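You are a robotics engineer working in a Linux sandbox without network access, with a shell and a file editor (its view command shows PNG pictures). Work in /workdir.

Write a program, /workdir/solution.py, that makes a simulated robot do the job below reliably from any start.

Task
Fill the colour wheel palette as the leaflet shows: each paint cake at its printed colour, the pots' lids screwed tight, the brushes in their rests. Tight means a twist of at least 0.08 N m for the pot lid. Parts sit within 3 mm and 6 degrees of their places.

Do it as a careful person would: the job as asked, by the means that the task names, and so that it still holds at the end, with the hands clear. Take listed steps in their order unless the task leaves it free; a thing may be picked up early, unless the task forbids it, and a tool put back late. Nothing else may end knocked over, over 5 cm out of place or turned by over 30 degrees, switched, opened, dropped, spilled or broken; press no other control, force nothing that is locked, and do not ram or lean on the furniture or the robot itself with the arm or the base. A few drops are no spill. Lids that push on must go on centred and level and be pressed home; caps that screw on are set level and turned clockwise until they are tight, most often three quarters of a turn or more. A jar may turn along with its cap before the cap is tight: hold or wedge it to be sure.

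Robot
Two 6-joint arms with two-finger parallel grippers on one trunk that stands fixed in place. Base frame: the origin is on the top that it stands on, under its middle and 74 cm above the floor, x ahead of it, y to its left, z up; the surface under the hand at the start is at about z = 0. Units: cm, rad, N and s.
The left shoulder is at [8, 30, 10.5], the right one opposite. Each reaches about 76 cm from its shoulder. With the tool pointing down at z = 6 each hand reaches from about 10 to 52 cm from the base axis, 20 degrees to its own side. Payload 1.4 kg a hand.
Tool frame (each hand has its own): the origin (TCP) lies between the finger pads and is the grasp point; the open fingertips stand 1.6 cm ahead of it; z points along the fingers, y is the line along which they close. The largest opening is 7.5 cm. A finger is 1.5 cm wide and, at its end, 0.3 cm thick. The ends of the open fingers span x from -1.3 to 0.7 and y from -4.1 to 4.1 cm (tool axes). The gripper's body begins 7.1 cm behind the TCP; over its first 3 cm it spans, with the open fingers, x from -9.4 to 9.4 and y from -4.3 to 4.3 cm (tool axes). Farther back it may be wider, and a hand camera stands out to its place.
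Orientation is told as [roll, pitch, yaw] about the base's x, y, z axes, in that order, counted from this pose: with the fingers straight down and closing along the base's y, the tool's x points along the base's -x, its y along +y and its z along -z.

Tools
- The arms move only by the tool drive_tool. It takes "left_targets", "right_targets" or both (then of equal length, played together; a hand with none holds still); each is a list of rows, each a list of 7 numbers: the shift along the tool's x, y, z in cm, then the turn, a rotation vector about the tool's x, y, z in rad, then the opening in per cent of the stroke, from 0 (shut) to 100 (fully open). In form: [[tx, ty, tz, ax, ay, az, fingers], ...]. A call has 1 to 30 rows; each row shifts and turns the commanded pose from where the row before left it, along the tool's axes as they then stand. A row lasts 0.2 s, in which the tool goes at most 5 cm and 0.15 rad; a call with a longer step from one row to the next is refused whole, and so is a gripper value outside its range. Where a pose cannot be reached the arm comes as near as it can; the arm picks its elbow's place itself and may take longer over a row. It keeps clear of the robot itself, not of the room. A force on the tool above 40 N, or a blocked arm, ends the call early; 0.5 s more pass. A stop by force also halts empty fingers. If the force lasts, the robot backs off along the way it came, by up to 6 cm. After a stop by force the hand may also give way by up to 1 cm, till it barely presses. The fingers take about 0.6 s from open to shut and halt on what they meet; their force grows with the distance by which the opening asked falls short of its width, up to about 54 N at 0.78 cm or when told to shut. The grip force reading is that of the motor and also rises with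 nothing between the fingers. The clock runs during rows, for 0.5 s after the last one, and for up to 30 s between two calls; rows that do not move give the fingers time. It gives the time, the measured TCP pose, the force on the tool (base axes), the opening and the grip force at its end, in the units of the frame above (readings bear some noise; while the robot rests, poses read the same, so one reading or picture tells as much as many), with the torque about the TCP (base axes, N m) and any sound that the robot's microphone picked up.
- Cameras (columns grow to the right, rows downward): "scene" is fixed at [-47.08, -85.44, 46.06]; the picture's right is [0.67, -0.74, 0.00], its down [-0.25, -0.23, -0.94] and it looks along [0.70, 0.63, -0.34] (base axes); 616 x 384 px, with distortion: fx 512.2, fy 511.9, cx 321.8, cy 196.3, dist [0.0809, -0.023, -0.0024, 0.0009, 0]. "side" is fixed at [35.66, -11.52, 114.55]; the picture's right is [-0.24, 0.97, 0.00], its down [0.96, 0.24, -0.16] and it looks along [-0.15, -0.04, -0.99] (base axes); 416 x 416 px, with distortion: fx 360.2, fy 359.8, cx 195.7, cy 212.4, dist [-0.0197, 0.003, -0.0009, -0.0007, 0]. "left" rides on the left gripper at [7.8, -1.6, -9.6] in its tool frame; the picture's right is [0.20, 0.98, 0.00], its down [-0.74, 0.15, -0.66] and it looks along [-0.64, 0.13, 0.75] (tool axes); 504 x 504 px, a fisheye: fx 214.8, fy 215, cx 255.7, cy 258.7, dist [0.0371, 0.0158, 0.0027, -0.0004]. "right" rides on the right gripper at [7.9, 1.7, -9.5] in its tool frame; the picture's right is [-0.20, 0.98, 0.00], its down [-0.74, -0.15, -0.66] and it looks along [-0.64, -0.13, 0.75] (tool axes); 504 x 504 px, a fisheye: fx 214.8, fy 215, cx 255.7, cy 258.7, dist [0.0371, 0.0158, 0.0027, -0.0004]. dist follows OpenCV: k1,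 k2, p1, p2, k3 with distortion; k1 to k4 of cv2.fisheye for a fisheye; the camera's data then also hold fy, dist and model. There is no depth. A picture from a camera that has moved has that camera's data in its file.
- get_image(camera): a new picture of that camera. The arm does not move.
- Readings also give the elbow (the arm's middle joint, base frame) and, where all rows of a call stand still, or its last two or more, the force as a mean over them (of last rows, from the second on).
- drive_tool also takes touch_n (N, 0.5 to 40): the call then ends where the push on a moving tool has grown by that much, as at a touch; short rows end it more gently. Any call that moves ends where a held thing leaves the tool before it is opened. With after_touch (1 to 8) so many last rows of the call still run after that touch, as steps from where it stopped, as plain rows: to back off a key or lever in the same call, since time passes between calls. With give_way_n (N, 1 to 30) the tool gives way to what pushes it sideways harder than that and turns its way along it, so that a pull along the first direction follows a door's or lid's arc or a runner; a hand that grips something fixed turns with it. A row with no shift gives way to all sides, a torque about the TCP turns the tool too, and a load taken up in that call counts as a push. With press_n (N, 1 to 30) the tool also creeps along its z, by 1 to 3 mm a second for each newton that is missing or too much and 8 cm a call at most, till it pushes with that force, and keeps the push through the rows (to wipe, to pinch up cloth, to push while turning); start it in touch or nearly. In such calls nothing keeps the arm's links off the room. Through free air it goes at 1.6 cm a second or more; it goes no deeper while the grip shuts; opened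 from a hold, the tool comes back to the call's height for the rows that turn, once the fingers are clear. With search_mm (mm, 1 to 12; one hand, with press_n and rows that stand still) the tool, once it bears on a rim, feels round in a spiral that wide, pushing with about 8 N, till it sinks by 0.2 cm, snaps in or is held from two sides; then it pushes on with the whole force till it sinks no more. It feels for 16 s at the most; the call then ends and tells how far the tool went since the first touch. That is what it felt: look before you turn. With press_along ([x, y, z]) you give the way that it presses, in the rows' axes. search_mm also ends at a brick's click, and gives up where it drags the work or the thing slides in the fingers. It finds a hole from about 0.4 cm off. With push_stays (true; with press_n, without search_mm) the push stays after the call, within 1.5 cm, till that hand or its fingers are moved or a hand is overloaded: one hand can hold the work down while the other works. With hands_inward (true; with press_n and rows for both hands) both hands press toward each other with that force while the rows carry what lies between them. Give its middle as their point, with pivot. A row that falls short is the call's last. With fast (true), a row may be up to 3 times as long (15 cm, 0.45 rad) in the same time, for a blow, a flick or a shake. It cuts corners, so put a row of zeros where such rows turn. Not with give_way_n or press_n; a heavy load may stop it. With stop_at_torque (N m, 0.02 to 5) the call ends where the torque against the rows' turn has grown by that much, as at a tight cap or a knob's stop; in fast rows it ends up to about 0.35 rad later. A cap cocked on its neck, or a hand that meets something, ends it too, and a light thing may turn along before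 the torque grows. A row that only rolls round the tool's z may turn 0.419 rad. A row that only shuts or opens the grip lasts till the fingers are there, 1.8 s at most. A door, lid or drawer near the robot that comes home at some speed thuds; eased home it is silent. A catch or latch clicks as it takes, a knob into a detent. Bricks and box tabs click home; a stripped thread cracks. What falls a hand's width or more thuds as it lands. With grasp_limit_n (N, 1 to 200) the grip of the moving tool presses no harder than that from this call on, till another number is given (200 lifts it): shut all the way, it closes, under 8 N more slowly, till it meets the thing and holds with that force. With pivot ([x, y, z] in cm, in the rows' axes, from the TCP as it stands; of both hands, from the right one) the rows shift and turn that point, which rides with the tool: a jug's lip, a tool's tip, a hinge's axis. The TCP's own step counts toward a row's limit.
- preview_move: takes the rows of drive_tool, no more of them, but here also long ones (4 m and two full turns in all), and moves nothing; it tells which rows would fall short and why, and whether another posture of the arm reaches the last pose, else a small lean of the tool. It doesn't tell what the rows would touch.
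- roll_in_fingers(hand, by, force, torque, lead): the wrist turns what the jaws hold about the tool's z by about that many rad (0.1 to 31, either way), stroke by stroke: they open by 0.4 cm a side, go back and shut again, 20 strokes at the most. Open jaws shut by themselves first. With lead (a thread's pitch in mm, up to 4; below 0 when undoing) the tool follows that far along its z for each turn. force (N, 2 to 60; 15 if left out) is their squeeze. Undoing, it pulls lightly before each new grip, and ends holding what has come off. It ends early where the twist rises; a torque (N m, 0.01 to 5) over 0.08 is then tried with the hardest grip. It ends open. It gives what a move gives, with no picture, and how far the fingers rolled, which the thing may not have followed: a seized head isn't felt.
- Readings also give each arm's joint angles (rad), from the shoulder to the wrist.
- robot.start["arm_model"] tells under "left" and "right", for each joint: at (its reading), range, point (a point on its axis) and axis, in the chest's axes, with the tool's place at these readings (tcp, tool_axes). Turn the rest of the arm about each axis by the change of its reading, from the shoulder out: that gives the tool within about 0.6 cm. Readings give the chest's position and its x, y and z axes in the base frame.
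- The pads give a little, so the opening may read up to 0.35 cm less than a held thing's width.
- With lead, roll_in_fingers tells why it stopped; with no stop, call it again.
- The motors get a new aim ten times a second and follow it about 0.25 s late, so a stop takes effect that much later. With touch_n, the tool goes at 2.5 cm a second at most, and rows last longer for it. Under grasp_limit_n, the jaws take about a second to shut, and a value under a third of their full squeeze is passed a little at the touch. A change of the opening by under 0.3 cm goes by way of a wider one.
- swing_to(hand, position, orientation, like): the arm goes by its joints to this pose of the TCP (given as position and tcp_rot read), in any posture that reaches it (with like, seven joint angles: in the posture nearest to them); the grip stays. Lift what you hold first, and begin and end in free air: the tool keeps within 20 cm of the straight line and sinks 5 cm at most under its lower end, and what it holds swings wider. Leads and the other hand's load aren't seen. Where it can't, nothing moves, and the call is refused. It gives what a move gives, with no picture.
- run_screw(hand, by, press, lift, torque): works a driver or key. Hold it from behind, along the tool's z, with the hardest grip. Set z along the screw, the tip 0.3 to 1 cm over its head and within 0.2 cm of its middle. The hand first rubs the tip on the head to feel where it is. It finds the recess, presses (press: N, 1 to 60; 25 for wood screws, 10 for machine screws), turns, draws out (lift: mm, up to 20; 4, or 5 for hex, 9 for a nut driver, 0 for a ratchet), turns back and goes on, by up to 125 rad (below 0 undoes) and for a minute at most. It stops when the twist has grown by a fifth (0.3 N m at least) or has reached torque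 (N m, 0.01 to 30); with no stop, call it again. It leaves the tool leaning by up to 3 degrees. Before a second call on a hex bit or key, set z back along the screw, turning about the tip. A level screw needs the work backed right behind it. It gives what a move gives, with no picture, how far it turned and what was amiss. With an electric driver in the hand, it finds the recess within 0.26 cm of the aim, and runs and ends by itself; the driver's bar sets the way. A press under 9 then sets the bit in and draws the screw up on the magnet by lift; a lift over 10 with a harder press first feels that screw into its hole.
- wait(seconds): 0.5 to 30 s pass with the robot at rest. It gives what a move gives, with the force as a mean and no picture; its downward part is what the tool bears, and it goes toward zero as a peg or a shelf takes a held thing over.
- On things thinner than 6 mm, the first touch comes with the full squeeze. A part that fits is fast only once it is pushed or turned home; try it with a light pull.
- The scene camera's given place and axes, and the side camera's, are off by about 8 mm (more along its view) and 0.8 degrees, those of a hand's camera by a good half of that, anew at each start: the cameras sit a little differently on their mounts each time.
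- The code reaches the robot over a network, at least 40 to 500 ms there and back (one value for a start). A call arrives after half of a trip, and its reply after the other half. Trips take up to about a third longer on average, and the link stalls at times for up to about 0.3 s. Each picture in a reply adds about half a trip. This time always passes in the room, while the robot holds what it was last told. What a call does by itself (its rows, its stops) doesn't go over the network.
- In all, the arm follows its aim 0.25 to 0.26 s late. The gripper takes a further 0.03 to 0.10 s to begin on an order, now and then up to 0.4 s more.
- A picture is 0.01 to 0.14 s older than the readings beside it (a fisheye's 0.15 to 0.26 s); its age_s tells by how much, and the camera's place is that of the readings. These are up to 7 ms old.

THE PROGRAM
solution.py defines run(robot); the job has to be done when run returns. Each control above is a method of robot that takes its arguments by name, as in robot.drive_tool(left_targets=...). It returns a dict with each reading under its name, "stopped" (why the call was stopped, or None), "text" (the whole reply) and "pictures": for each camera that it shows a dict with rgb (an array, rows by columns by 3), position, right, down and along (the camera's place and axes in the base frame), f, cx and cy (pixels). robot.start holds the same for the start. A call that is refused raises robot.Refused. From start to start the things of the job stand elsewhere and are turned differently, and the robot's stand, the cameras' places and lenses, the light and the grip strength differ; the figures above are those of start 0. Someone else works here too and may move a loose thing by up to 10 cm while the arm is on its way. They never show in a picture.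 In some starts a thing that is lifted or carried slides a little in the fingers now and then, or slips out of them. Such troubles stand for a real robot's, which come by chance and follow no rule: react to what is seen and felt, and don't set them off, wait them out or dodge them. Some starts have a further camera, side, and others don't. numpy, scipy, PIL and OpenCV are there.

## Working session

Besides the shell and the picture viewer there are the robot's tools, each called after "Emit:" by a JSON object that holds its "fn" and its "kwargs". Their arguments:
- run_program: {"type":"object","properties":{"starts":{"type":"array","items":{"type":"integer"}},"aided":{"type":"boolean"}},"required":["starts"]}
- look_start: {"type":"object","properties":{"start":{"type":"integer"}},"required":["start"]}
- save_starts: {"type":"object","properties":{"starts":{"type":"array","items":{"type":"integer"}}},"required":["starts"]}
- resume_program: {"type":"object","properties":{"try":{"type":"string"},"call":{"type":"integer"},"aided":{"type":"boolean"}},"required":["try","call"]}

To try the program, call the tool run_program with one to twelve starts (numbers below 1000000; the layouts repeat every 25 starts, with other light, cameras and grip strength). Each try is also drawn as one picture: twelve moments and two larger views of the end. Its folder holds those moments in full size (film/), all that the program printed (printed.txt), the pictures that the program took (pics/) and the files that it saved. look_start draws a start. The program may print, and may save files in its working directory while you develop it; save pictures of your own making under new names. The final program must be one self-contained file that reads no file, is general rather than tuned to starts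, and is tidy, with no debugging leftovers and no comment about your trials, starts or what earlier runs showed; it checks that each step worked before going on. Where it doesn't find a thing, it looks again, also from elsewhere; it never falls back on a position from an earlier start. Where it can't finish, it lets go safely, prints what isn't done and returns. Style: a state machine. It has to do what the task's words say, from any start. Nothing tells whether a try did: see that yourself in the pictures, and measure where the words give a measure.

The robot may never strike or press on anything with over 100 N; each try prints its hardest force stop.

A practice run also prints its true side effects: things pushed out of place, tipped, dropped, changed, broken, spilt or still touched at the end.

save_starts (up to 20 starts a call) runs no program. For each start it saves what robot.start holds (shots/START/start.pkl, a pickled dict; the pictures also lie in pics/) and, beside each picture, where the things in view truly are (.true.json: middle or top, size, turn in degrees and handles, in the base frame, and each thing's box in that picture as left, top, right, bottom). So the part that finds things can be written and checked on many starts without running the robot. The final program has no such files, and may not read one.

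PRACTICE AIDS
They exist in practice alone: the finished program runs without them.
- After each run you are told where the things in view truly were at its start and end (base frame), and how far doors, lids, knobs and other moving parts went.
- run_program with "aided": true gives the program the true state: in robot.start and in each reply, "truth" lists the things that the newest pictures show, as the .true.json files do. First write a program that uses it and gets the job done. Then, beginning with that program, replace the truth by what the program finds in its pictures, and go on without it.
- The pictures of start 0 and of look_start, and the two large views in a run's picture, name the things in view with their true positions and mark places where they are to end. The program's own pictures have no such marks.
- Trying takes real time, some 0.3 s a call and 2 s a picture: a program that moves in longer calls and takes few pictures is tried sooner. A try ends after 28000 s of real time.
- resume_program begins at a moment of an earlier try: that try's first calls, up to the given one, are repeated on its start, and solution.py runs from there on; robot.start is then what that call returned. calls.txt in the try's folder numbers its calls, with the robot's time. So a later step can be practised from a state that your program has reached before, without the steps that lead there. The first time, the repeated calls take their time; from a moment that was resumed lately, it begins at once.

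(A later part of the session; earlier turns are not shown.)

```bash
cd /workdir && cat src/k_plans.py && cat dev/hooks.py && cat dev/lib.py
```

```text
# ------------------------------------------------------------------ choosing how to take and put a part

PITCHES = np.radians((0, 10, 20, 30, 38, 45, 50, -10, -20, -30))
PICK_ROOM, PUT_ROOM = 1.3, 0.7


def hover_for_pick(kind):
    return max(kind.height, 0.5) - kind.tips + 2.0


def hover_for_put(kind):
    return kind.rim + 1.0


def posture_costs(linkage, tools, hover, opening, solids):
    """How awkward each tool pose is: it has to be in reach and clear, also when raised to hover."""
    joints = np.array([linkage.joints(shifted(tools, rise * UP)) for rise in (0.3, hover)])
    room = linkage.room(joints).min(0)
    costs, able = np.full(room.shape, np.inf), room > 0.07
    body = Body(linkage, opening)
    gaps = body.gaps(joints[:, able], solids).min(0)
    gaps = np.where(body.radii > 1.3, gaps / 2 - 0.05, gaps)
    awkward = np.log1p(np.exp((0.7 - gaps) / 0.25).sum(-1) / 4) + 0.06 / room[able]
    awkward += np.interp(joints[0, able, 2], (0.3, 0.8, 1.15), (3.0, 0.5, 0.0)) + 1.5 * linkage.dislike(joints[1, able])
    costs[able] = np.where(gaps.min(-1) > 0.15, awkward + np.square(joints[0, able]) @ (0, 0, 0, 0, 0.6, 0.06), np.inf)
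    return costs


class Hand:
    """The ways in which one arm can hold a kind of part, among the given obstacles."""

    def __init__(self, arm, kind, solids):
        self.arm, self.kind, self.solids = arm, kind, solids
        pitches, ways = np.array(list(itertools.product(PITCHES, kind.ways))).T
        self.offer(np.array(list(map(kind.grip, pitches, ways))), pitches, ways)

    def offer(self, grips, pitches, ways):
        self.grips, self.pitches, self.ways = grips, pitches, ways
        self.widths = np.where(abs(np.sin(ways)) > 0.5, 2 * self.kind.hull[:, 0].max(), self.kind.width)
        return self

    def holding(self, move):
        """Keep to the one way in which the part now sits in the fingers."""
        return self.offer(shifted(inv(self.arm.hold), 0.2 * UP)[None], np.zeros(1), np.array([move.way]))

    def by_the_middle(self):
        """Take the part by its middle, from whichever side; this is for one that does not stand upright."""
        angles, ways = np.array(list(itertools.product(np.radians(np.arange(0, 360, 4)), self.kind.ways))).T
        grips = pose(self.kind.middle, about(2, ways) @ about(1, angles) @ TOOL_DOWN) @ flat(0, 0, 0.4 - FINGER_END)
        return self.offer(grips, np.zeros(len(ways)), ways)

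    def costs(self, places, hover, room):
        """For each grip and each of some poses of the part, what it costs to hold it there."""
        tools = places @ self.grips[:, None]
        costs, downward = np.full(tools.shape[:2], np.inf), tools[..., 2, 2] < -0.3
        for width in set(self.widths):
            some = downward & (self.widths == width)[:, None]
            costs[some] = posture_costs(self.arm.linkage, tools[some], hover, width + room, self.solids)
        return costs + (1.2 * self.pitches ** 2 + 0.3 * (self.widths - self.kind.width))[:, None]

    def pick_costs(self, place):
        return self.costs(place @ self.kind.turns, hover_for_pick(self.kind), PICK_ROOM)

    def put_costs(self, place):
        return self.costs(place @ self.kind.turns, hover_for_put(self.kind), PUT_ROOM)

    def seat_costs(self, palette, part):
        """As put_costs, but the camera has to see the palette, and a lid has to turn on from there."""
        place = palette @ part.seat
        costs = self.put_costs(place) + 3.0 * (self.pitches[:, None] + 0.05) ** 2
        cameras = place @ self.kind.turns @ self.grips[:, None] @ self.arm.linkage.mount
        points = carry(inv(cameras), carry(palette, PALETTE.lines[::20, 0]))
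        seen = ((unit(points)[..., 2] > 0.5) & (unit(points)[..., 1] < 0.3)).mean(-1)
        costs += 0.25 / (seen + 0.01)
        if self.kind is LID:
            costs = np.mean([np.roll(costs, k, 1) for k in (0, 0, 0, 1, 2, 3, 4, 5, 6)], 0) + 8 * self.pitches[:, None] ** 2
        if self.kind.round:
            costs += 25 * np.maximum(-self.pitches - 0.18, 0)[:, None]
        return costs


class Move:
    """One arm takes a part from a place and puts it at another; both are turned to suit the grip."""

    def __init__(self, hand, source, pick_costs, goal, put_costs, final):
        totals = pick_costs.min(1) + put_costs.min(1)
        k = totals.argmin()
        self.arm, self.grip, self.width, self.way = hand.arm, hand.grips[k], hand.widths[k], hand.ways[k]
        self.source = source @ hand.kind.turns[pick_costs[k].argmin()]
        self.turn = hand.kind.turns[put_costs[k].argmin()]
        self.goal, self.final, self.cost = goal @ self.turn, final, totals[k]
        self.opening = self.width + PICK_ROOM


def overhangs(scene, points):
    """How far points lie outside the area in which things have stood, and so may lie beyond the table's edge."""
    known = [s.middle for s in scene.spots] + [Linkage(side).foot[:3, 3] for side in SIDES]
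    known += list(carry(scene.palette, outline(*BOARD_HALF, 0.1, 8.0)[0])) + scene.cleared
    hull = cv2.convexHull(np.array(known, np.float32)[:, :2].copy())
    return np.array([-cv2.pointPolygonTest(hull, tuple(point[:2]), True) for point in points])


def free_places(scene, spot, near, count):
    """Places on the table, well clear of everything, where a part may be set down for a while."""
    points = scene.table_points(2.0)
    points = points[overhangs(scene, points) < 0]
    yaws = np.radians((0, 45, 90, 135) if spot.kind is BRUSH else (0,))
    places = np.concatenate([pose(points * (1, 1, 0) + spot.kind.floor * UP, about(2, yaw_of(spot.place) + yaw))
                             for yaw in yaws])
    gaps = Solids(scene.furniture() + scene.things(spot)).gap(carry(places, spot.kind.hull)).min(1)
    liking = np.minimum(gaps, 3.5) - 0.08 * np.mean([norm(places[:, :3, 3] - point) for point in near], 0)
    chosen = []
    for k in np.argsort(-liking):
        if gaps[k] > 1.8 and all(norm((places[k] - other)[:3] * (3, 3, 0, 1)).sum() > 4.5 for other in chosen):
            chosen.append(places[k])
            if len(chosen) == count:
                break
    return chosen


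def plan_righting(scene, hands, spot):
    """The move that takes a toppled part to a free place of the table, and turns it toward upright on the way.

    One that is let go at a small lean falls upright; one that lies upside down is first put on its side.
    """
    kind, moves = spot.kind, []
    leans = [lean for lean in np.radians((0, 25, -25, 88, -88, 97, -97, 180)) if abs(lean) < tilt_of(spot.place) + 0.1]
    rotations = np.array([about(2, yaw) @ about(1, lean) @ about(2, -way)
                          for lean in leans for way in kind.ways for yaw in ALL_ROUND[::2]])
    rests = pose(np.outer(-(kind.hull @ rotations[:, 2].T).min(0), UP), rotations)
    penalties = np.interp(rotations[:, 2, 2], (-1.0, -0.13, 0.04, 0.9, 1.0), (30.0, 15.0, 12.0, 1.5, 0.0))
    for hand in hands:
        picks = hand.by_the_middle().pick_costs(spot.place)
        for place in free_places(scene, spot, [hand.arm.linkage.base[:3, 3], scene.palette[:3, 3]], 5):
            goals = shifted(rests, place[:3, 3])
            puts = hand.costs(goals, hover_for_put(kind), PUT_ROOM)
            cramped = 12.0 - 0.5 * (puts < 6.0).sum(0)
            puts += penalties + np.maximum(cramped, 0.0) * (penalties > 10)
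            best = (picks.min(1)[:, None] + puts).min(0).argmin()
            moves.append(Move(hand, spot.place, picks, goals[best], puts[:, [best]], False))
    return min(moves, key=lambda move: move.cost)


def plan_move(scene, hands, part, spot, working):
    """The next move for a part: straight to its place, or first to where it is better taken from."""
    if spot.kind is not BRUSH and tilt_of(spot.place) > 0.8:
        return plan_righting(scene, hands, spot)
    picks = [hand.pick_costs(spot.place) + 0.15 * (hand.arm is not working) for hand in hands]
    seats = [hand.seat_costs(scene.palette, part) for hand in hands]
    seat = scene.palette @ part.seat
    moves = [Move(hand, spot.place, pick, seat, put + (np.inf if spot.astray else 0.0), True)
             for hand, pick, put in zip(hands, picks, seats)]
    bounds = min(pick.min() for pick in picks) + min(put.min() for put in seats) + 3.5
    if min(move.cost for move in moves) > bounds:
        takers = [hand.arm.linkage.base[:3, 3] for hand, costs in zip(hands * 2, picks + seats) if costs.min() < np.inf]
        for place in free_places(scene, spot, takers + [spot.middle], 16):
            onward = min(Move(hand, place, hand.pick_costs(place), seat, put, True).cost
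                         for hand, put in zip(hands, seats) if put.min() < np.inf)
            for hand, pick in zip(hands, picks):
                if pick.min() < np.inf and onward < np.inf:
                    moves.append(Move(hand, spot.place, pick, place, hand.put_costs(place), False))
                    moves[-1].cost += onward + 0.5
    return min(moves, key=lambda move: move.cost)


class Drag:
    """Shut fingertips, pressed on a part that no hand can take, draw it to where one can."""

    LEANS = np.array([about(2, heading) @ about(1, -tilt) @ about(2, roll) @ TOOL_DOWN
                      for tilt in np.radians((0, 15, 30, 45, 56, 63, 68))
                      for heading in np.radians(np.arange(0, 360, 30) if tilt else [0])
                      for roll in np.radians(np.arange(0, 360, 30))])

    def __init__(self, hand, spot, shift, onward):
        linkage, way = hand.arm.linkage, unit(shift)
        outward = unit((spot.middle - linkage.base[:3, 3]) * (1, 1, 0))
        rotations = about(2, math.atan2(outward[1], outward[0])) @ self.LEANS
        top = np.r_[spot.middle[:2], carry(spot.place, spot.kind.hull)[:, 2].max()]
        offsets = [0.4 * way, -0.5 * way, 0.4 * way - 0.7 * outward]
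        if spot.kind is SPONGE:
            offsets = [-way, -way - 0.7 * outward, -0.7 * outward, -1.2 * outward]
        for rank, offset in enumerate(offsets):
            # A sponge clings to the table as much as to the fingers, so it follows only half of a stroke.
            self.stroke = way * (3.4 - 1.6 * offset @ way) if spot.kind is SPONGE else shift
            tips = top + offset + np.outer(FINGER_FRONT * abs(rotations[:, 2, 0]), UP)
            tools = pose(tips, rotations) @ inv(Arm.TIPS)
            costs = posture_costs(linkage, tools, hover_for_pick(spot.kind), 0.0, hand.solids)
            able = costs < np.inf
            for share in (0.5, 1.0):
                onward_tools = shifted(tools[able], share * self.stroke)
                costs[able] += posture_costs(linkage, onward_tools, 2.0, 0.0, hand.solids) / 2
            self.tool, self.cost = tools[costs.argmin()], costs.min() + onward + 0.5 * rank
            if self.cost < np.inf:
                break
        self.arm, self.source, self.opening = hand.arm, spot.place, 0.0
        self.grip, self.shift = inv(self.source) @ self.tool, self.stroke / (2 if spot.kind is SPONGE else 1)


def plan_drag(scene, hands, spot):
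    """The best way to draw a part out, or None."""
    things, hull = Solids(scene.furniture() + scene.things(spot)), carry(spot.place, spot.kind.hull)
    choices = []
    for way, length in itertools.product(about(2, np.arange(32) * math.pi / 16)[:, :, 0], np.arange(3.5, 16, 1.5)):
        along = np.linspace(0, length, 12)
        gaps = things.gap(hull + along[:, None, None] * way).min(1)
        squeeze = (np.minimum(gaps[0] + 0.3 * along, 2.0) - gaps).max()
        if squeeze < 1.5 and gaps.min() > min(gaps[0] - 0.2, 0.4):
            costs = [hand.pick_costs(shifted(spot.place, length * way)).min() for hand in hands]
            outside = max(overhangs(scene, [spot.middle + length * way])[0], 0.0)
            choices.append((min(costs) + 0.25 * length + 2.0 * squeeze + 1.5 * outside, length * way))
    choices = sorted((choice for choice in choices if choice[0] < np.inf), key=lambda choice: choice[0])
    drags = [Drag(hand, spot, shift, cost) for cost, shift in choices[:12] for hand in hands]
    return min((drag for drag in drags if drag.cost < np.inf), key=lambda drag: drag.cost, default=None)


import pickle as _pk, time as _tm, traceback as _tb, copy as _cp
class Logged:
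    def __init__(s,r): s._r=r; s.log=[]; s.start=r.start; s.Refused=r.Refused; s.n=0; s.t=0; s.log.append(('start',{},s._cl(r.start)))
    def _cl(s,r): return {k:(v if k!='pictures' else {c:{a:b for a,b in p.items() if a!='rgb'} for c,p in v.items()}) for k,v in r.items()}
    def __getattr__(s,n):
        f=getattr(s._r,n)
        def g(**kw):
            t=_tm.time(); r=f(**kw); s.n+=1; s.t=r.get('time_s',s.t); s.log.append((n,kw,s._cl(r)|{'real':_tm.time()-t,'at':t,'n':s.n})); return r
        return g
def _snap(job):
    def pl(x):
        if isinstance(x,Kind): return ('kind',[k for k in 'CAKE DISH SPONGE BRUSH POT LID'.split() if globals()[k] is x][0])
        if isinstance(x,Arm): return ('arm',x.side)
        return x
    ob=lambda o:None if o is None else {k:(_cp.deepcopy(pl(v)) if k!='under' else None) for k,v in o.__dict__.items()}
    sc=job.scene
    return dict(palette=sc.palette,leaflet=sc.leaflet,stand=sc.stand,cleared=list(sc.cleared),parts=[ob(p) for p in sc.parts],spots=[ob(s) for s in sc.spots],
        arms={s:{k:_cp.deepcopy(pl(v)) for k,v in a.__dict__.items() if k not in('robot','nominal','linkage') and not callable(v)}|dict(lens=a.linkage.lens,errors=a.linkage.errors) for s,a in job.arms.items()},
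        arm=job.arm.side,part=None if job.part is None else sc.parts.index(job.part),spot=ob(job.spot),spot_i=sc.spots.index(job.spot) if job.spot in sc.spots else None,move=ob(job.move),local=job.palette,taken=job.taken,misses=job.misses,looks=job.looks,
        points=job.points if _snap.first else None,unseen=None if job.unseen is None else job.unseen.astype('f2'))
_snap.first=True
_STATES='find_palette calibrate find_leaflet take_stock search choose_part reach grasp carry align insert release set_down check screw recover finish rethink inspect regain_palette'.split()+['drag','seek','centre']
def run(robot):
    robot=Logged(robot);job=Job(robot);t=_tm.time();tr=open('trace.txt','w')
    def T(*a): print(robot.n,round(robot.t),*a,file=tr,flush=True)
    globals()['_T']=T
    np.set_printoptions(precision=3,suppress=True,linewidth=200)
    for name in _STATES:
        def wrap(name=name,f=getattr(job,name)):
            robot.log.append(('state',dict(name=name,n=robot.n,snap=_snap(job)),None));_snap.first=job.points is None
            T(name,job.part and job.part.name,job.arm.side)
            try: r=f()
            except Exception as e: T('   !!',repr(e),'' if isinstance(e,Setback) else _tb.format_exc());raise
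            if name=='choose_part' and r==job.reach and isinstance(job.move,Drag): T('   drag',job.part.name,job.move.arm.side,round(job.move.cost,1),job.move.shift,job.move.tool[:3,2],job.spot.middle)
            elif name=='choose_part' and r==job.reach: T('   plan',job.part.name,job.move.arm.side,'final',job.move.final,'cost',round(job.move.cost,1),'pitch',round(math.degrees(math.asin((flat(0,0,0,-job.move.way)@job.move.grip)[0,2]))),job.spot.middle,'tilt %d>%d'%(math.degrees(tilt_of(job.move.source)),math.degrees(tilt_of(job.move.goal))) if job.spot.fallen else '')
            if name=='grasp': T('   opening',job.arm.opening,between(inv(job.move.grip),job.arm.hold))
            return r
        setattr(job,name,wrap)
    look=Arm.look
    def lk(arm):
        v=look(arm);robot.log.append(('view',dict(side=arm.side,joints=arm.joints,opening=arm.opening,hold=_cp.deepcopy(arm.hold) if arm.kind else None,n=robot.n),None));return v
    Arm.look=lk
    drive=Arm.drive
    def dr(arm,rows,**k):
        q0=arm.joints
        try: return drive(arm,rows,**k)
        finally: robot.log.append(('note',dict(side=arm.side,q0=q0,q=arm.joints,aim=arm.aim,sense=arm.sense,leads=arm.leads.copy(),n=robot.n),None))
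    Arm.drive=dr
    settle=Arm.settle
    def st(arm,goal,point,*a,**k):
        b=between(goal,arm.tool@point);n=robot.n;settle(arm,goal,point,*a,**k);T('   settle',b[:3],'->',between(goal,arm.tool@point),robot.n-n)
    Arm.settle=st
    tl=job.turn_lid
    def turn_lid(*a):
        r=tl(*a);T('   turned',round(job.part.turned,1),job.arm.twist);return r
    job.turn_lid=turn_lid
    cf,tn=job.confirm,job.take_note
    def confirm(s,v):
        a=s.score;r=cf(s,v);T('   suspect %.2f>%.2f tilt %d'%(a,s.score,math.degrees(tilt_of(s.place))),carry(s.place,job.part.kind.middle));return r
    def take_note(p):
        part=job.part;r=tn(p);m=carry(p,part.kind.middle)
        t=[t for n,kw,x in robot.log[-40:] if n=='get_image' for t in x.get('truth',[]) if t['name'].startswith(dict(dish='mixing',pot='water').get(part.name,part.name))]
        t=t and min(t,key=lambda t:norm(np.array(t['centre'])-m))
        T('   found',part.name,m,'tilt %d'%math.degrees(tilt_of(p)),'seated' if part.seated else '',t and ('true',np.round(t['centre'],1),t.get('tilt')));return r
    job.confirm,job.take_note=confirm,take_note
    sl,sp,ex=job.see_load,job.see_palette,job.examine
    def see_load(view):
        h=job.taken;r=sl(view);T('   load',r,between(h,job.arm.hold));return r
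    def see_palette(view,*a):
        p=job.scene.palette;r=sp(view,*a);T('   palette',None if r is None else between(p,r),'' if job.arm.kind is None or r is None else between(r@job.part.seat@job.move.turn,view.tool@job.arm.hold));return r
    def examine(part):
        r=ex(part);T('   verdict',part.name,'%.2f %.2f'%(r[0].share,r[0].merit),r[2],r[1] and ('%.2f'%r[1].merit,between(part.seat,r[1].place)));return r
    job.see_load,job.see_palette,job.examine=see_load,see_palette,examine
    try:
        if '_prepare' in globals(): _prepare(job)
        job.run()
    except Exception: _tb.print_exc()
    finally:
        _pk.dump(robot.log,open('log.pkl','wb'))
        print('real',round(_tm.time()-t),'cpu',round(_tm.process_time()),'calls',robot.n,'pics',sum(n=='get_image' for n,_,_ in robot.log))
import sys,glob,pickle,json,time; sys.path.insert(0,'/workdir/dev')
for _f in sorted(glob.glob('/workdir/src/[a-z]_*.py')): exec(compile(open(_f).read(),_f,'exec'))
import geo
from mont import mont
from xlib import rpy
np.set_printoptions(linewidth=200,suppress=True,precision=3)
def draw(v,items,box=None,s=2,gam=.8):
    x0,y0,x1,y1=box or (0,0,504,340)
    im=cv2.resize((255*(np.clip(v.rgb,0,255)[max(y0,0):y1,max(x0,0):x1,::-1]/255)**gam).astype('u1'),None,fx=s,fy=s,interpolation=cv2.INTER_CUBIC)
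    for sh,T in items:
        P=carry(T,sh.edges(carry(inv(T),v.eye))[:,0])
        for u in v.pixels(P): cv2.circle(im,tuple(((u-[max(x0,0),max(y0,0)]+.5)*s-.5).round().astype(int).tolist()),1 if s>=2 else 0,(0,0,255),-1)
    return im
def around(v,p,r=45):
    u=v.pixels(np.array(p,float)).astype(int); return (u[0]-r,u[1]-r,u[0]+r,u[1]+r)
def rawviews(run):
    L=pickle.load(open(run+'/log.pkl','rb'));fs=[f for f in sorted(glob.glob(run+'/pics/*.png')) if '/000_' not in f];out=[];last=L[0][2];K={s:Linkage(s) for s in SIDES}
    for n,kw,r in L:
        if n in('drive_tool','wait','roll_in_fingers'): last=r
        if n=='get_image':
            p=geo.load(fs[len(out)]);s=kw['camera']
            v=View(p,s,K[s],K[s].joints(reading_pose(last,s)),last[s+'_opening']);v.read=last;v.pic=p;v.file=fs[len(out)];out.append(v)
    return L[0][2],out,K
def allviews(run):
    tr,Tp,L=pickle.load(open('/workdir/dev/all.pkl','rb'))[run];out=[]
    for d in L: v=View.__new__(View);v.__dict__.update(d);out.append(v)
    return tr,Tp,out
def look(v,p,half=4.5,n=400,gam=.7,items=(),raw=True):
    p=np.array(p,float);z=unit(p-v.eye);x=unit(np.cross(z,UP));y=np.cross(z,x);g=np.linspace(-half,half,n)
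    uv=v.pixels(p+g[None,:,None]*x+g[:,None,None]*y).astype('f4')
    im=cv2.remap(np.asarray(v.pic['rgb'],'f4') if raw else v.rgb,uv,None,cv2.INTER_LANCZOS4);im=(255*(np.clip(im,0,255)[...,::-1]/255)**gam).astype('u1').copy()
    for sh,T in items:
        P=carry(T,sh.edges(carry(inv(T),v.eye))[:,0] if hasattr(sh,'edges') else sh)-v.eye;P=P*(norm(p-v.eye)/(P@z))[:,None]
        for a,b in zip(P@x,P@y): cv2.circle(im,(int(round((a+half)/2/half*(n-1))),int(round((b+half)/2/half*(n-1)))),1,(0,0,255),-1)
    return im
def save(ims,cols=4): mont(ims,'/workdir/v/a.png',cols)
def ortho(v,T,x0,x1,y0,y1,z,s=40,gam=.7,grid=1):
    a,b=np.meshgrid(np.arange(x0,x1,1/s),np.arange(y1,y0,-1/s));P=carry(T,np.stack([a,b,a*0+z],-1))
    im=cv2.remap(np.asarray(v.pic['rgb'],'f4'),v.pixels(P).astype('f4'),None,cv2.INTER_LANCZOS4);im=(255*(np.clip(im,0,255)[...,::-1]/255)**gam).astype('u1').copy()
    if grid:
        for x in range(math.ceil(x0),math.ceil(x1),grid):
            cv2.putText(im,str(x),(int((x-x0)*s)-6,12),0,.4,(0,0,255),1)
            for y in range(math.ceil(y0),math.ceil(y1),grid): cv2.circle(im,(int((x-x0)*s),int((y1-y)*s)),1,(0,0,255),-1)
        for y in range(math.ceil(y0),math.ceil(y1),grid): cv2.putText(im,str(y),(0,int((y1-y)*s)+4),0,.4,(0,0,255),1)
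    return im
def jobviews(run):
    run='/workdir/runs/'+run;st,V,K=rawviews(run);J=pickle.load(open(run+'/job.pkl','rb'))
    for s in K: K[s].lens=J['link'][s][0];K[s].set_errors(J['link'][s][1])
    for v in V: v.aim(K[v.side])
    sc=Scene();sc.palette=J['palette'];sc.leaflet=J['leaflet']
    L=pickle.load(open(run+'/log.pkl','rb'));tr={}
    for n,kw,r in L:
        for t in (r or {}).get('truth',[]): tr[t['name'],tuple(t['centre'])]=t
    return sc,V,K,list(tr.values())
class Run:
    """a logged run: views (aimed by the calibration of the next state snapshot), snapshots, notes"""
    def __init__(s,name):
        s.dir=glob.glob('/workdir/runs/'+name+'*')[0];s.L=L=pickle.load(open(s.dir+'/log.pkl','rb'))
        fs=[f for f in sorted(glob.glob(s.dir+'/pics/*.png'),key=lambda f:int(f.split('/')[-1].split('_')[0])) if '/000_' not in f];s.states=[kw for n,kw,r in L if n=='state'];s.notes=[kw for n,kw,r in L if n=='note']
        s.V=[];st=None;last=None;s.calls={r['n']:(n,kw,r) for n,kw,r in L if r and 'n' in r};s.fs=fs
        for n,kw,r in L:
            if n=='state': st=kw
            if n=='get_image': last=r
            if n=='view': s.V.append(dict(kw,state=st,file=fs[len(s.V)],truth=last.get('truth',[]),t=last.get('time_s')))
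        s.byn={v['n']:k for k,v in enumerate(s.V)}
    def link(s,side,snap=None):
        a=(snap or s.states[-1]['snap'])['arms'][side];K=Linkage(side);K.lens=a['lens'];K.set_errors(a['errors']);return K
    def view(s,k):
        d=s.V[k];p=geo.load(d['file']);v=View(p,d['side'],s.link(d['side']),d['joints'],d['opening']);v.pic=p;v.d=d;v.hold=d['hold'];v.snap=d['state']['snap'];return v
    def at(s,n): return s.view(s.byn[n])
    def scene(s,snap):
        sc=Scene();sc.palette,sc.leaflet,sc.stand,sc.cleared=snap['palette'],snap['leaflet'],snap['stand'],list(snap['cleared'])
        for p,d in zip(sc.parts,snap['parts']): p.__dict__.update({k:v for k,v in d.items() if k not in('kind','under')})
        for d in snap['spots']: o=Spot.__new__(Spot);o.__dict__.update(d);o.kind=globals()[d['kind'][1]];sc.spots.append(o)
        return sc
def after(R,n):
    "the snapshot of the first state that begins after call n"
    return next(s['snap'] for s in R.states if s['n']>=n)
def closeup(R,n,half=5,overlay=True,size=500,slack=None):
    v=R.at(n);sn=v.snap;sc=R.scene(sn);p=sc.parts[sn['part']];items=[]
    f=follow_palette(v,sc.palette,Solids(sc.seated()+([] if v.hold is None else p.kind.shape.solids_at(v.tool@v.hold))));P=f.place if f else sc.palette
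    nx=after(R,n)['arms'][v.side]
    T=v.tool@nx['hold'] if v.hold is not None else P@p.seat@sn['move']['turn']
    if v.hold is not None: T=fit_shape(v,p.kind.shape,T,slack or [.2,.2,.2,.03,.03,.03]).place
    if overlay: items=[(PALETTE,P),(p.kind.shape,T)]
    im=look(v,carry(T,p.kind.middle),half,size,items=items);cv2.putText(im,'%d %s'%(n,p.name),(5,18),0,.6,(0,255,255),2);return im
def events(run,pat):
    "call numbers of trace lines that match"
    return [int(l.split()[0]) for l in open(glob.glob('/workdir/runs/'+run+'*')[0]+'/trace.txt') if re.search(pat,l)]
TN=dict(dish='mixing dish',pot='water pot')
def truepal(tr):
    t=next((t for t in tr if 'palette' in t['name']),None)
    return None if t is None else flat(*t['centre'][:2],0,math.radians(t['yaw']))
def truepart(tr,name,near):
    c=[t for t in tr if t['name']==TN.get(name,name+' paint cake')]
    return min(c,key=lambda t:norm(np.array(t['centre'])-near)) if c else None
def inserts(R):
    "(view index, snapshot at insert, went in?)"
    out=[]
    for a,b in zip(R.states,R.states[1:]):
        if a['name']=='insert': out.append((R.byn[a['n']],a['snap'],b['name']!='recover'))
    return out
def heldpic(R,n,half=3.4,size=380,overlay=True):
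    v=R.at(n);sn=after(R,n);sc=R.scene(v.snap);p=sc.parts[v.snap['part']];T=v.tool@sn['arms'][v.side]['hold']
    im=look(v,carry(T,p.kind.middle)-.3*UP,half,size,items=[(p.kind.shape,T),(PALETTE,sn['local'])] if overlay else [])
    cv2.putText(im,'%s %d'%(R.dir[-3:],n),(5,18),0,.6,(0,255,255),2);return im
def reading_pose(reply, side):
    roll, pitch, yaw = reply[side + "_tcp_rot"]
    return pose(reply[side + "_position"], about(2, yaw) @ about(1, pitch) @ about(0, roll) @ TOOL_DOWN)
def rejob(R,n):
    "a Job as it stood at the first state that begins at or after call n"
    import p1
    sn=after(R,n);job=Job(p1.R);job.scene=R.scene(sn)
    for s in job.scene.spots: s.__dict__.setdefault('fumbles',0)
    job.points=job.scene.table_points();job.missed=job.scene.palette[:3,3]
    for s,a in job.arms.items():
        d=sn['arms'][s];a.linkage=R.link(s,sn);a.__dict__.update({k:v for k,v in d.items() if k not in('lens','errors','kind')});a.kind=d['kind'] and globals()[d['kind'][1]]
    job.arm=job.arms[sn['arm']];return job
def dropviews(d):
    out=[]
    for x in d['views']:
        v=View.__new__(View);v.__dict__.update(x);v.pic=geo.load(v.file);v.rgb=cv2.GaussianBlur(np.asarray(v.pic['rgb'],'f4'),(0,0),.7);out.append(v)
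    return out
```

```bash
cd /workdir && awk '$1>=405 && $1<=500' runs/021_start302/trace.txt | cut -c1-190 | head -90
```

```text
405 816 align sponge right
406 816    load True [-0.057 -0.109 -0.148  0.005 -0.003  0.035]
406 816    palette [ 0.006  0.259  0.093  0.002 -0.005  0.01 ] [-0.061 -0.512  1.521 -0.003  0.004  0.019]
408 820    settle [-0.11  -0.016  0.022] -> [ 0.034 -0.011  0.03  -0.006 -0.011  0.009] 1
409 820    load True [-0.017 -0.445 -0.028  0.018 -0.002  0.029]
409 820    palette [-0.051  0.003  0.104  0.001 -0.003  0.   ] [ 0.192 -0.315  1.259  0.008 -0.011  0.003]
412 825    settle [ 0.112 -0.356  0.16 ] -> [-0.108  0.056  0.034 -0.008 -0.013 -0.001] 3
413 825    load True [-0.05  -0.1   -0.168 -0.007 -0.001  0.026]
413 825    palette [-0.007 -0.052  0.086  0.    -0.002 -0.002] [-0.035  0.51   1.004 -0.032 -0.012 -0.002]
416 830    settle [-0.115  0.472 -0.095] -> [ 0.122  0.066  0.074 -0.015 -0.011 -0.002] 3
417 830    load True [-0.036 -0.121 -0.059  0.033 -0.005  0.026]
417 830    palette [ 0.129  0.076  0.11   0.003 -0.01   0.004] [ 0.082 -0.036  1.177  0.022 -0.008 -0.006]
417 830 insert sponge right
420 837 align sponge right
421 837    load True [-0.046 -0.117 -0.162  0.005 -0.003  0.026]
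421 837    palette [-0.001 -0.079  0.062 -0.001 -0.006 -0.01 ] [-0.202  0.542  2.007  0.027  0.01   0.016]
425 843    settle [-0.169 -0.134 -0.055] -> [ 0.163  0.078  0.088  0.007 -0.014 -0.004] 3
426 843    load True [-0.016 -0.083 -0.169 -0.007 -0.003  0.003]
426 843    palette [-0.083  0.111  0.112  0.002 -0.006  0.008] [ 0.301 -0.196  1.142 -0.008 -0.013 -0.034]
428 847    settle [ 0.241 -0.088  0.042] -> [-0.017 -0.007 -0.005 -0.004 -0.03   0.003] 2
429 847    load True [ 0.023 -0.003 -0.099  0.036 -0.005 -0.026]
429 847    palette [-0.046 -0.013  0.047 -0.005 -0.004  0.002] [ 0.113 -0.059  1.22   0.046 -0.034 -0.027]
433 854    settle [-0.065 -0.134 -0.095] -> [ 0.015  0.027  0.006  0.01  -0.015  0.012] 3
434 854    load True [-0.034 -0.129 -0.04   0.014 -0.003  0.021]
434 854    palette [ 0.013 -0.022  0.07   0.002 -0.004 -0.004] [ 0.031 -0.129  1.179 -0.018 -0.013  0.063]
436 858    settle [0.014 0.021 0.312] -> [-0.007  0.003  0.062  0.    -0.012  0.006] 1
437 858    load True [-0.024 -0.1   -0.034  0.012 -0.003  0.015]
437 858    palette [-0.024 -0.021  0.086 -0.001 -0.002  0.003] [ 0.074 -0.097  1.168  0.001 -0.015 -0.003]
437 858 insert sponge right
440 864 align sponge right
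441 864    load True [-0.052 -0.071 -0.124  0.032 -0.003  0.03 ]
441 864    palette [ 0.02  -0.02   0.12   0.002 -0.004 -0.006] [-0.211  0.691  1.964  0.055  0.     0.034]
443 868    settle [-0.07   0.001  0.015] -> [ 0.044  0.004  0.079 -0.001 -0.016  0.008] 1
444 868    load True [-0.041 -0.098 -0.164 -0.007 -0.002  0.019]
444 868    palette [ 0.013  0.034  0.154  0.004 -0.004  0.006] [ 0.112  0.068  1.113 -0.042 -0.015 -0.009]
447 872    settle [ 0.005 -0.122  0.015] -> [ 0.024 -0.023  0.001 -0.044 -0.03   0.008] 3
448 872    load True [-0.021 -0.096 -0.163 -0.009 -0.003  0.006]
448 872    palette [ 0.025 -0.001  0.153  0.004 -0.006 -0.001] [ 0.134  0.18   1.085 -0.046 -0.03  -0.005]
448 872 insert sponge right
451 879 align sponge right
452 879    load True [-0.032 -0.061 -0.027  0.007 -0.003  0.02 ]
452 879    palette [ 0.105 -0.003  0.144  0.005 -0.007 -0.005] [-0.105  0.701  2.212 -0.009 -0.028  0.024]
455 884    settle [-0.066  0.007  0.035] -> [ 0.032 -0.007  0.034 -0.002 -0.006 -0.003] 2
456 884    load True [-0.026 -0.124 -0.047  0.019 -0.003  0.012]
456 884    palette [-0.103 -0.007  0.097 -0.    -0.006  0.006] [ 0.15  -0.396  1.146  0.015 -0.007 -0.017]
459 889    settle [ 0.116 -0.138  0.046] -> [-0.097  0.089  0.     0.012 -0.009 -0.007] 3
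460 889    load True [-0.018 -0.094 -0.037  0.009 -0.002  0.   ]
460 889    palette [-0.039  0.044  0.145  0.004 -0.006 -0.001] [-0.006 -0.158  1.08  -0.002 -0.007 -0.018]
463 894    settle [-0.045  0.097 -0.021] -> [-0.048 -0.036 -0.151 -0.008 -0.014 -0.011] 3
464 894    load True [ 0.042 -0.013 -0.067  0.002 -0.005 -0.041]
464 894    palette [ 0.056 -0.022  0.083 -0.001 -0.006 -0.   ] [-0.004 -0.198  0.96  -0.01  -0.018 -0.053]
467 899    settle [-0.043  0.062 -0.14 ] -> [ 0.056  0.046  0.069  0.014 -0.046 -0.007] 3
468 899    load True [ 0.051 -0.001 -0.072  0.017 -0.005 -0.055]
468 899    palette [ 0.019  0.074  0.156  0.005 -0.008  0.   ] [ 0.088 -0.266  1.096  0.023 -0.044 -0.021]
468 899 insert sponge right
471 905 align sponge right
472 905    load True [-0.028 -0.07  -0.19  -0.002 -0.003  0.008]
472 905    palette [-0.047  0.016  0.123  0.004 -0.009  0.003] [-0.256 -0.024  1.807  0.033 -0.026  0.051]
476 911    settle [-0.136  0.121 -0.037] -> [-0.045  0.039 -0.045  0.003 -0.003  0.   ] 3
477 911    load True [-0.044 -0.086 -0.09   0.034 -0.006  0.028]
477 911    palette [-0.027 -0.146  0.103  0.003 -0.002 -0.006] [ 0.09   0.574  1.251  0.039 -0.013  0.026]
478 914    settle [-0.029  0.233  0.153] -> [ 0.016 -0.021 -0.042  0.021  0.002 -0.005] 1
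479 914    load True [-0.022 -0.105 -0.062  0.027 -0.006  0.015]
479 914    palette [-0.068  0.002  0.073  0.002 -0.003  0.004] [ 0.205  0.243  1.096  0.016  0.003 -0.022]
482 919    settle [ 0.074 -0.094 -0.002] -> [ 0.112  0.084  0.062  0.017 -0.015 -0.001] 3
483 919    load True [-0.034 -0.111 -0.074  0.034 -0.006  0.02 ]
483 919    palette [ 0.135  0.051  0.122  0.005 -0.007  0.   ] [ 0.104  0.368  1.072  0.021 -0.012  0.004]
483 919 insert sponge right
485 924    !! Setback('it does not go into its place') 
485 924 recover sponge right
486 925 rethink sponge right
486 925 carry sponge right
488 931 set_down sponge right
489 931    load True [-0.03  -0.053 -0.133  0.037 -0.003  0.01 ]
492 937 inspect sponge right
495 942    palette [-0.006 -0.114  0.082  0.002 -0.001 -0.011] 
498 948    palette [-0.098 -0.029  0.048 -0.003  0.002  0.002] 
```

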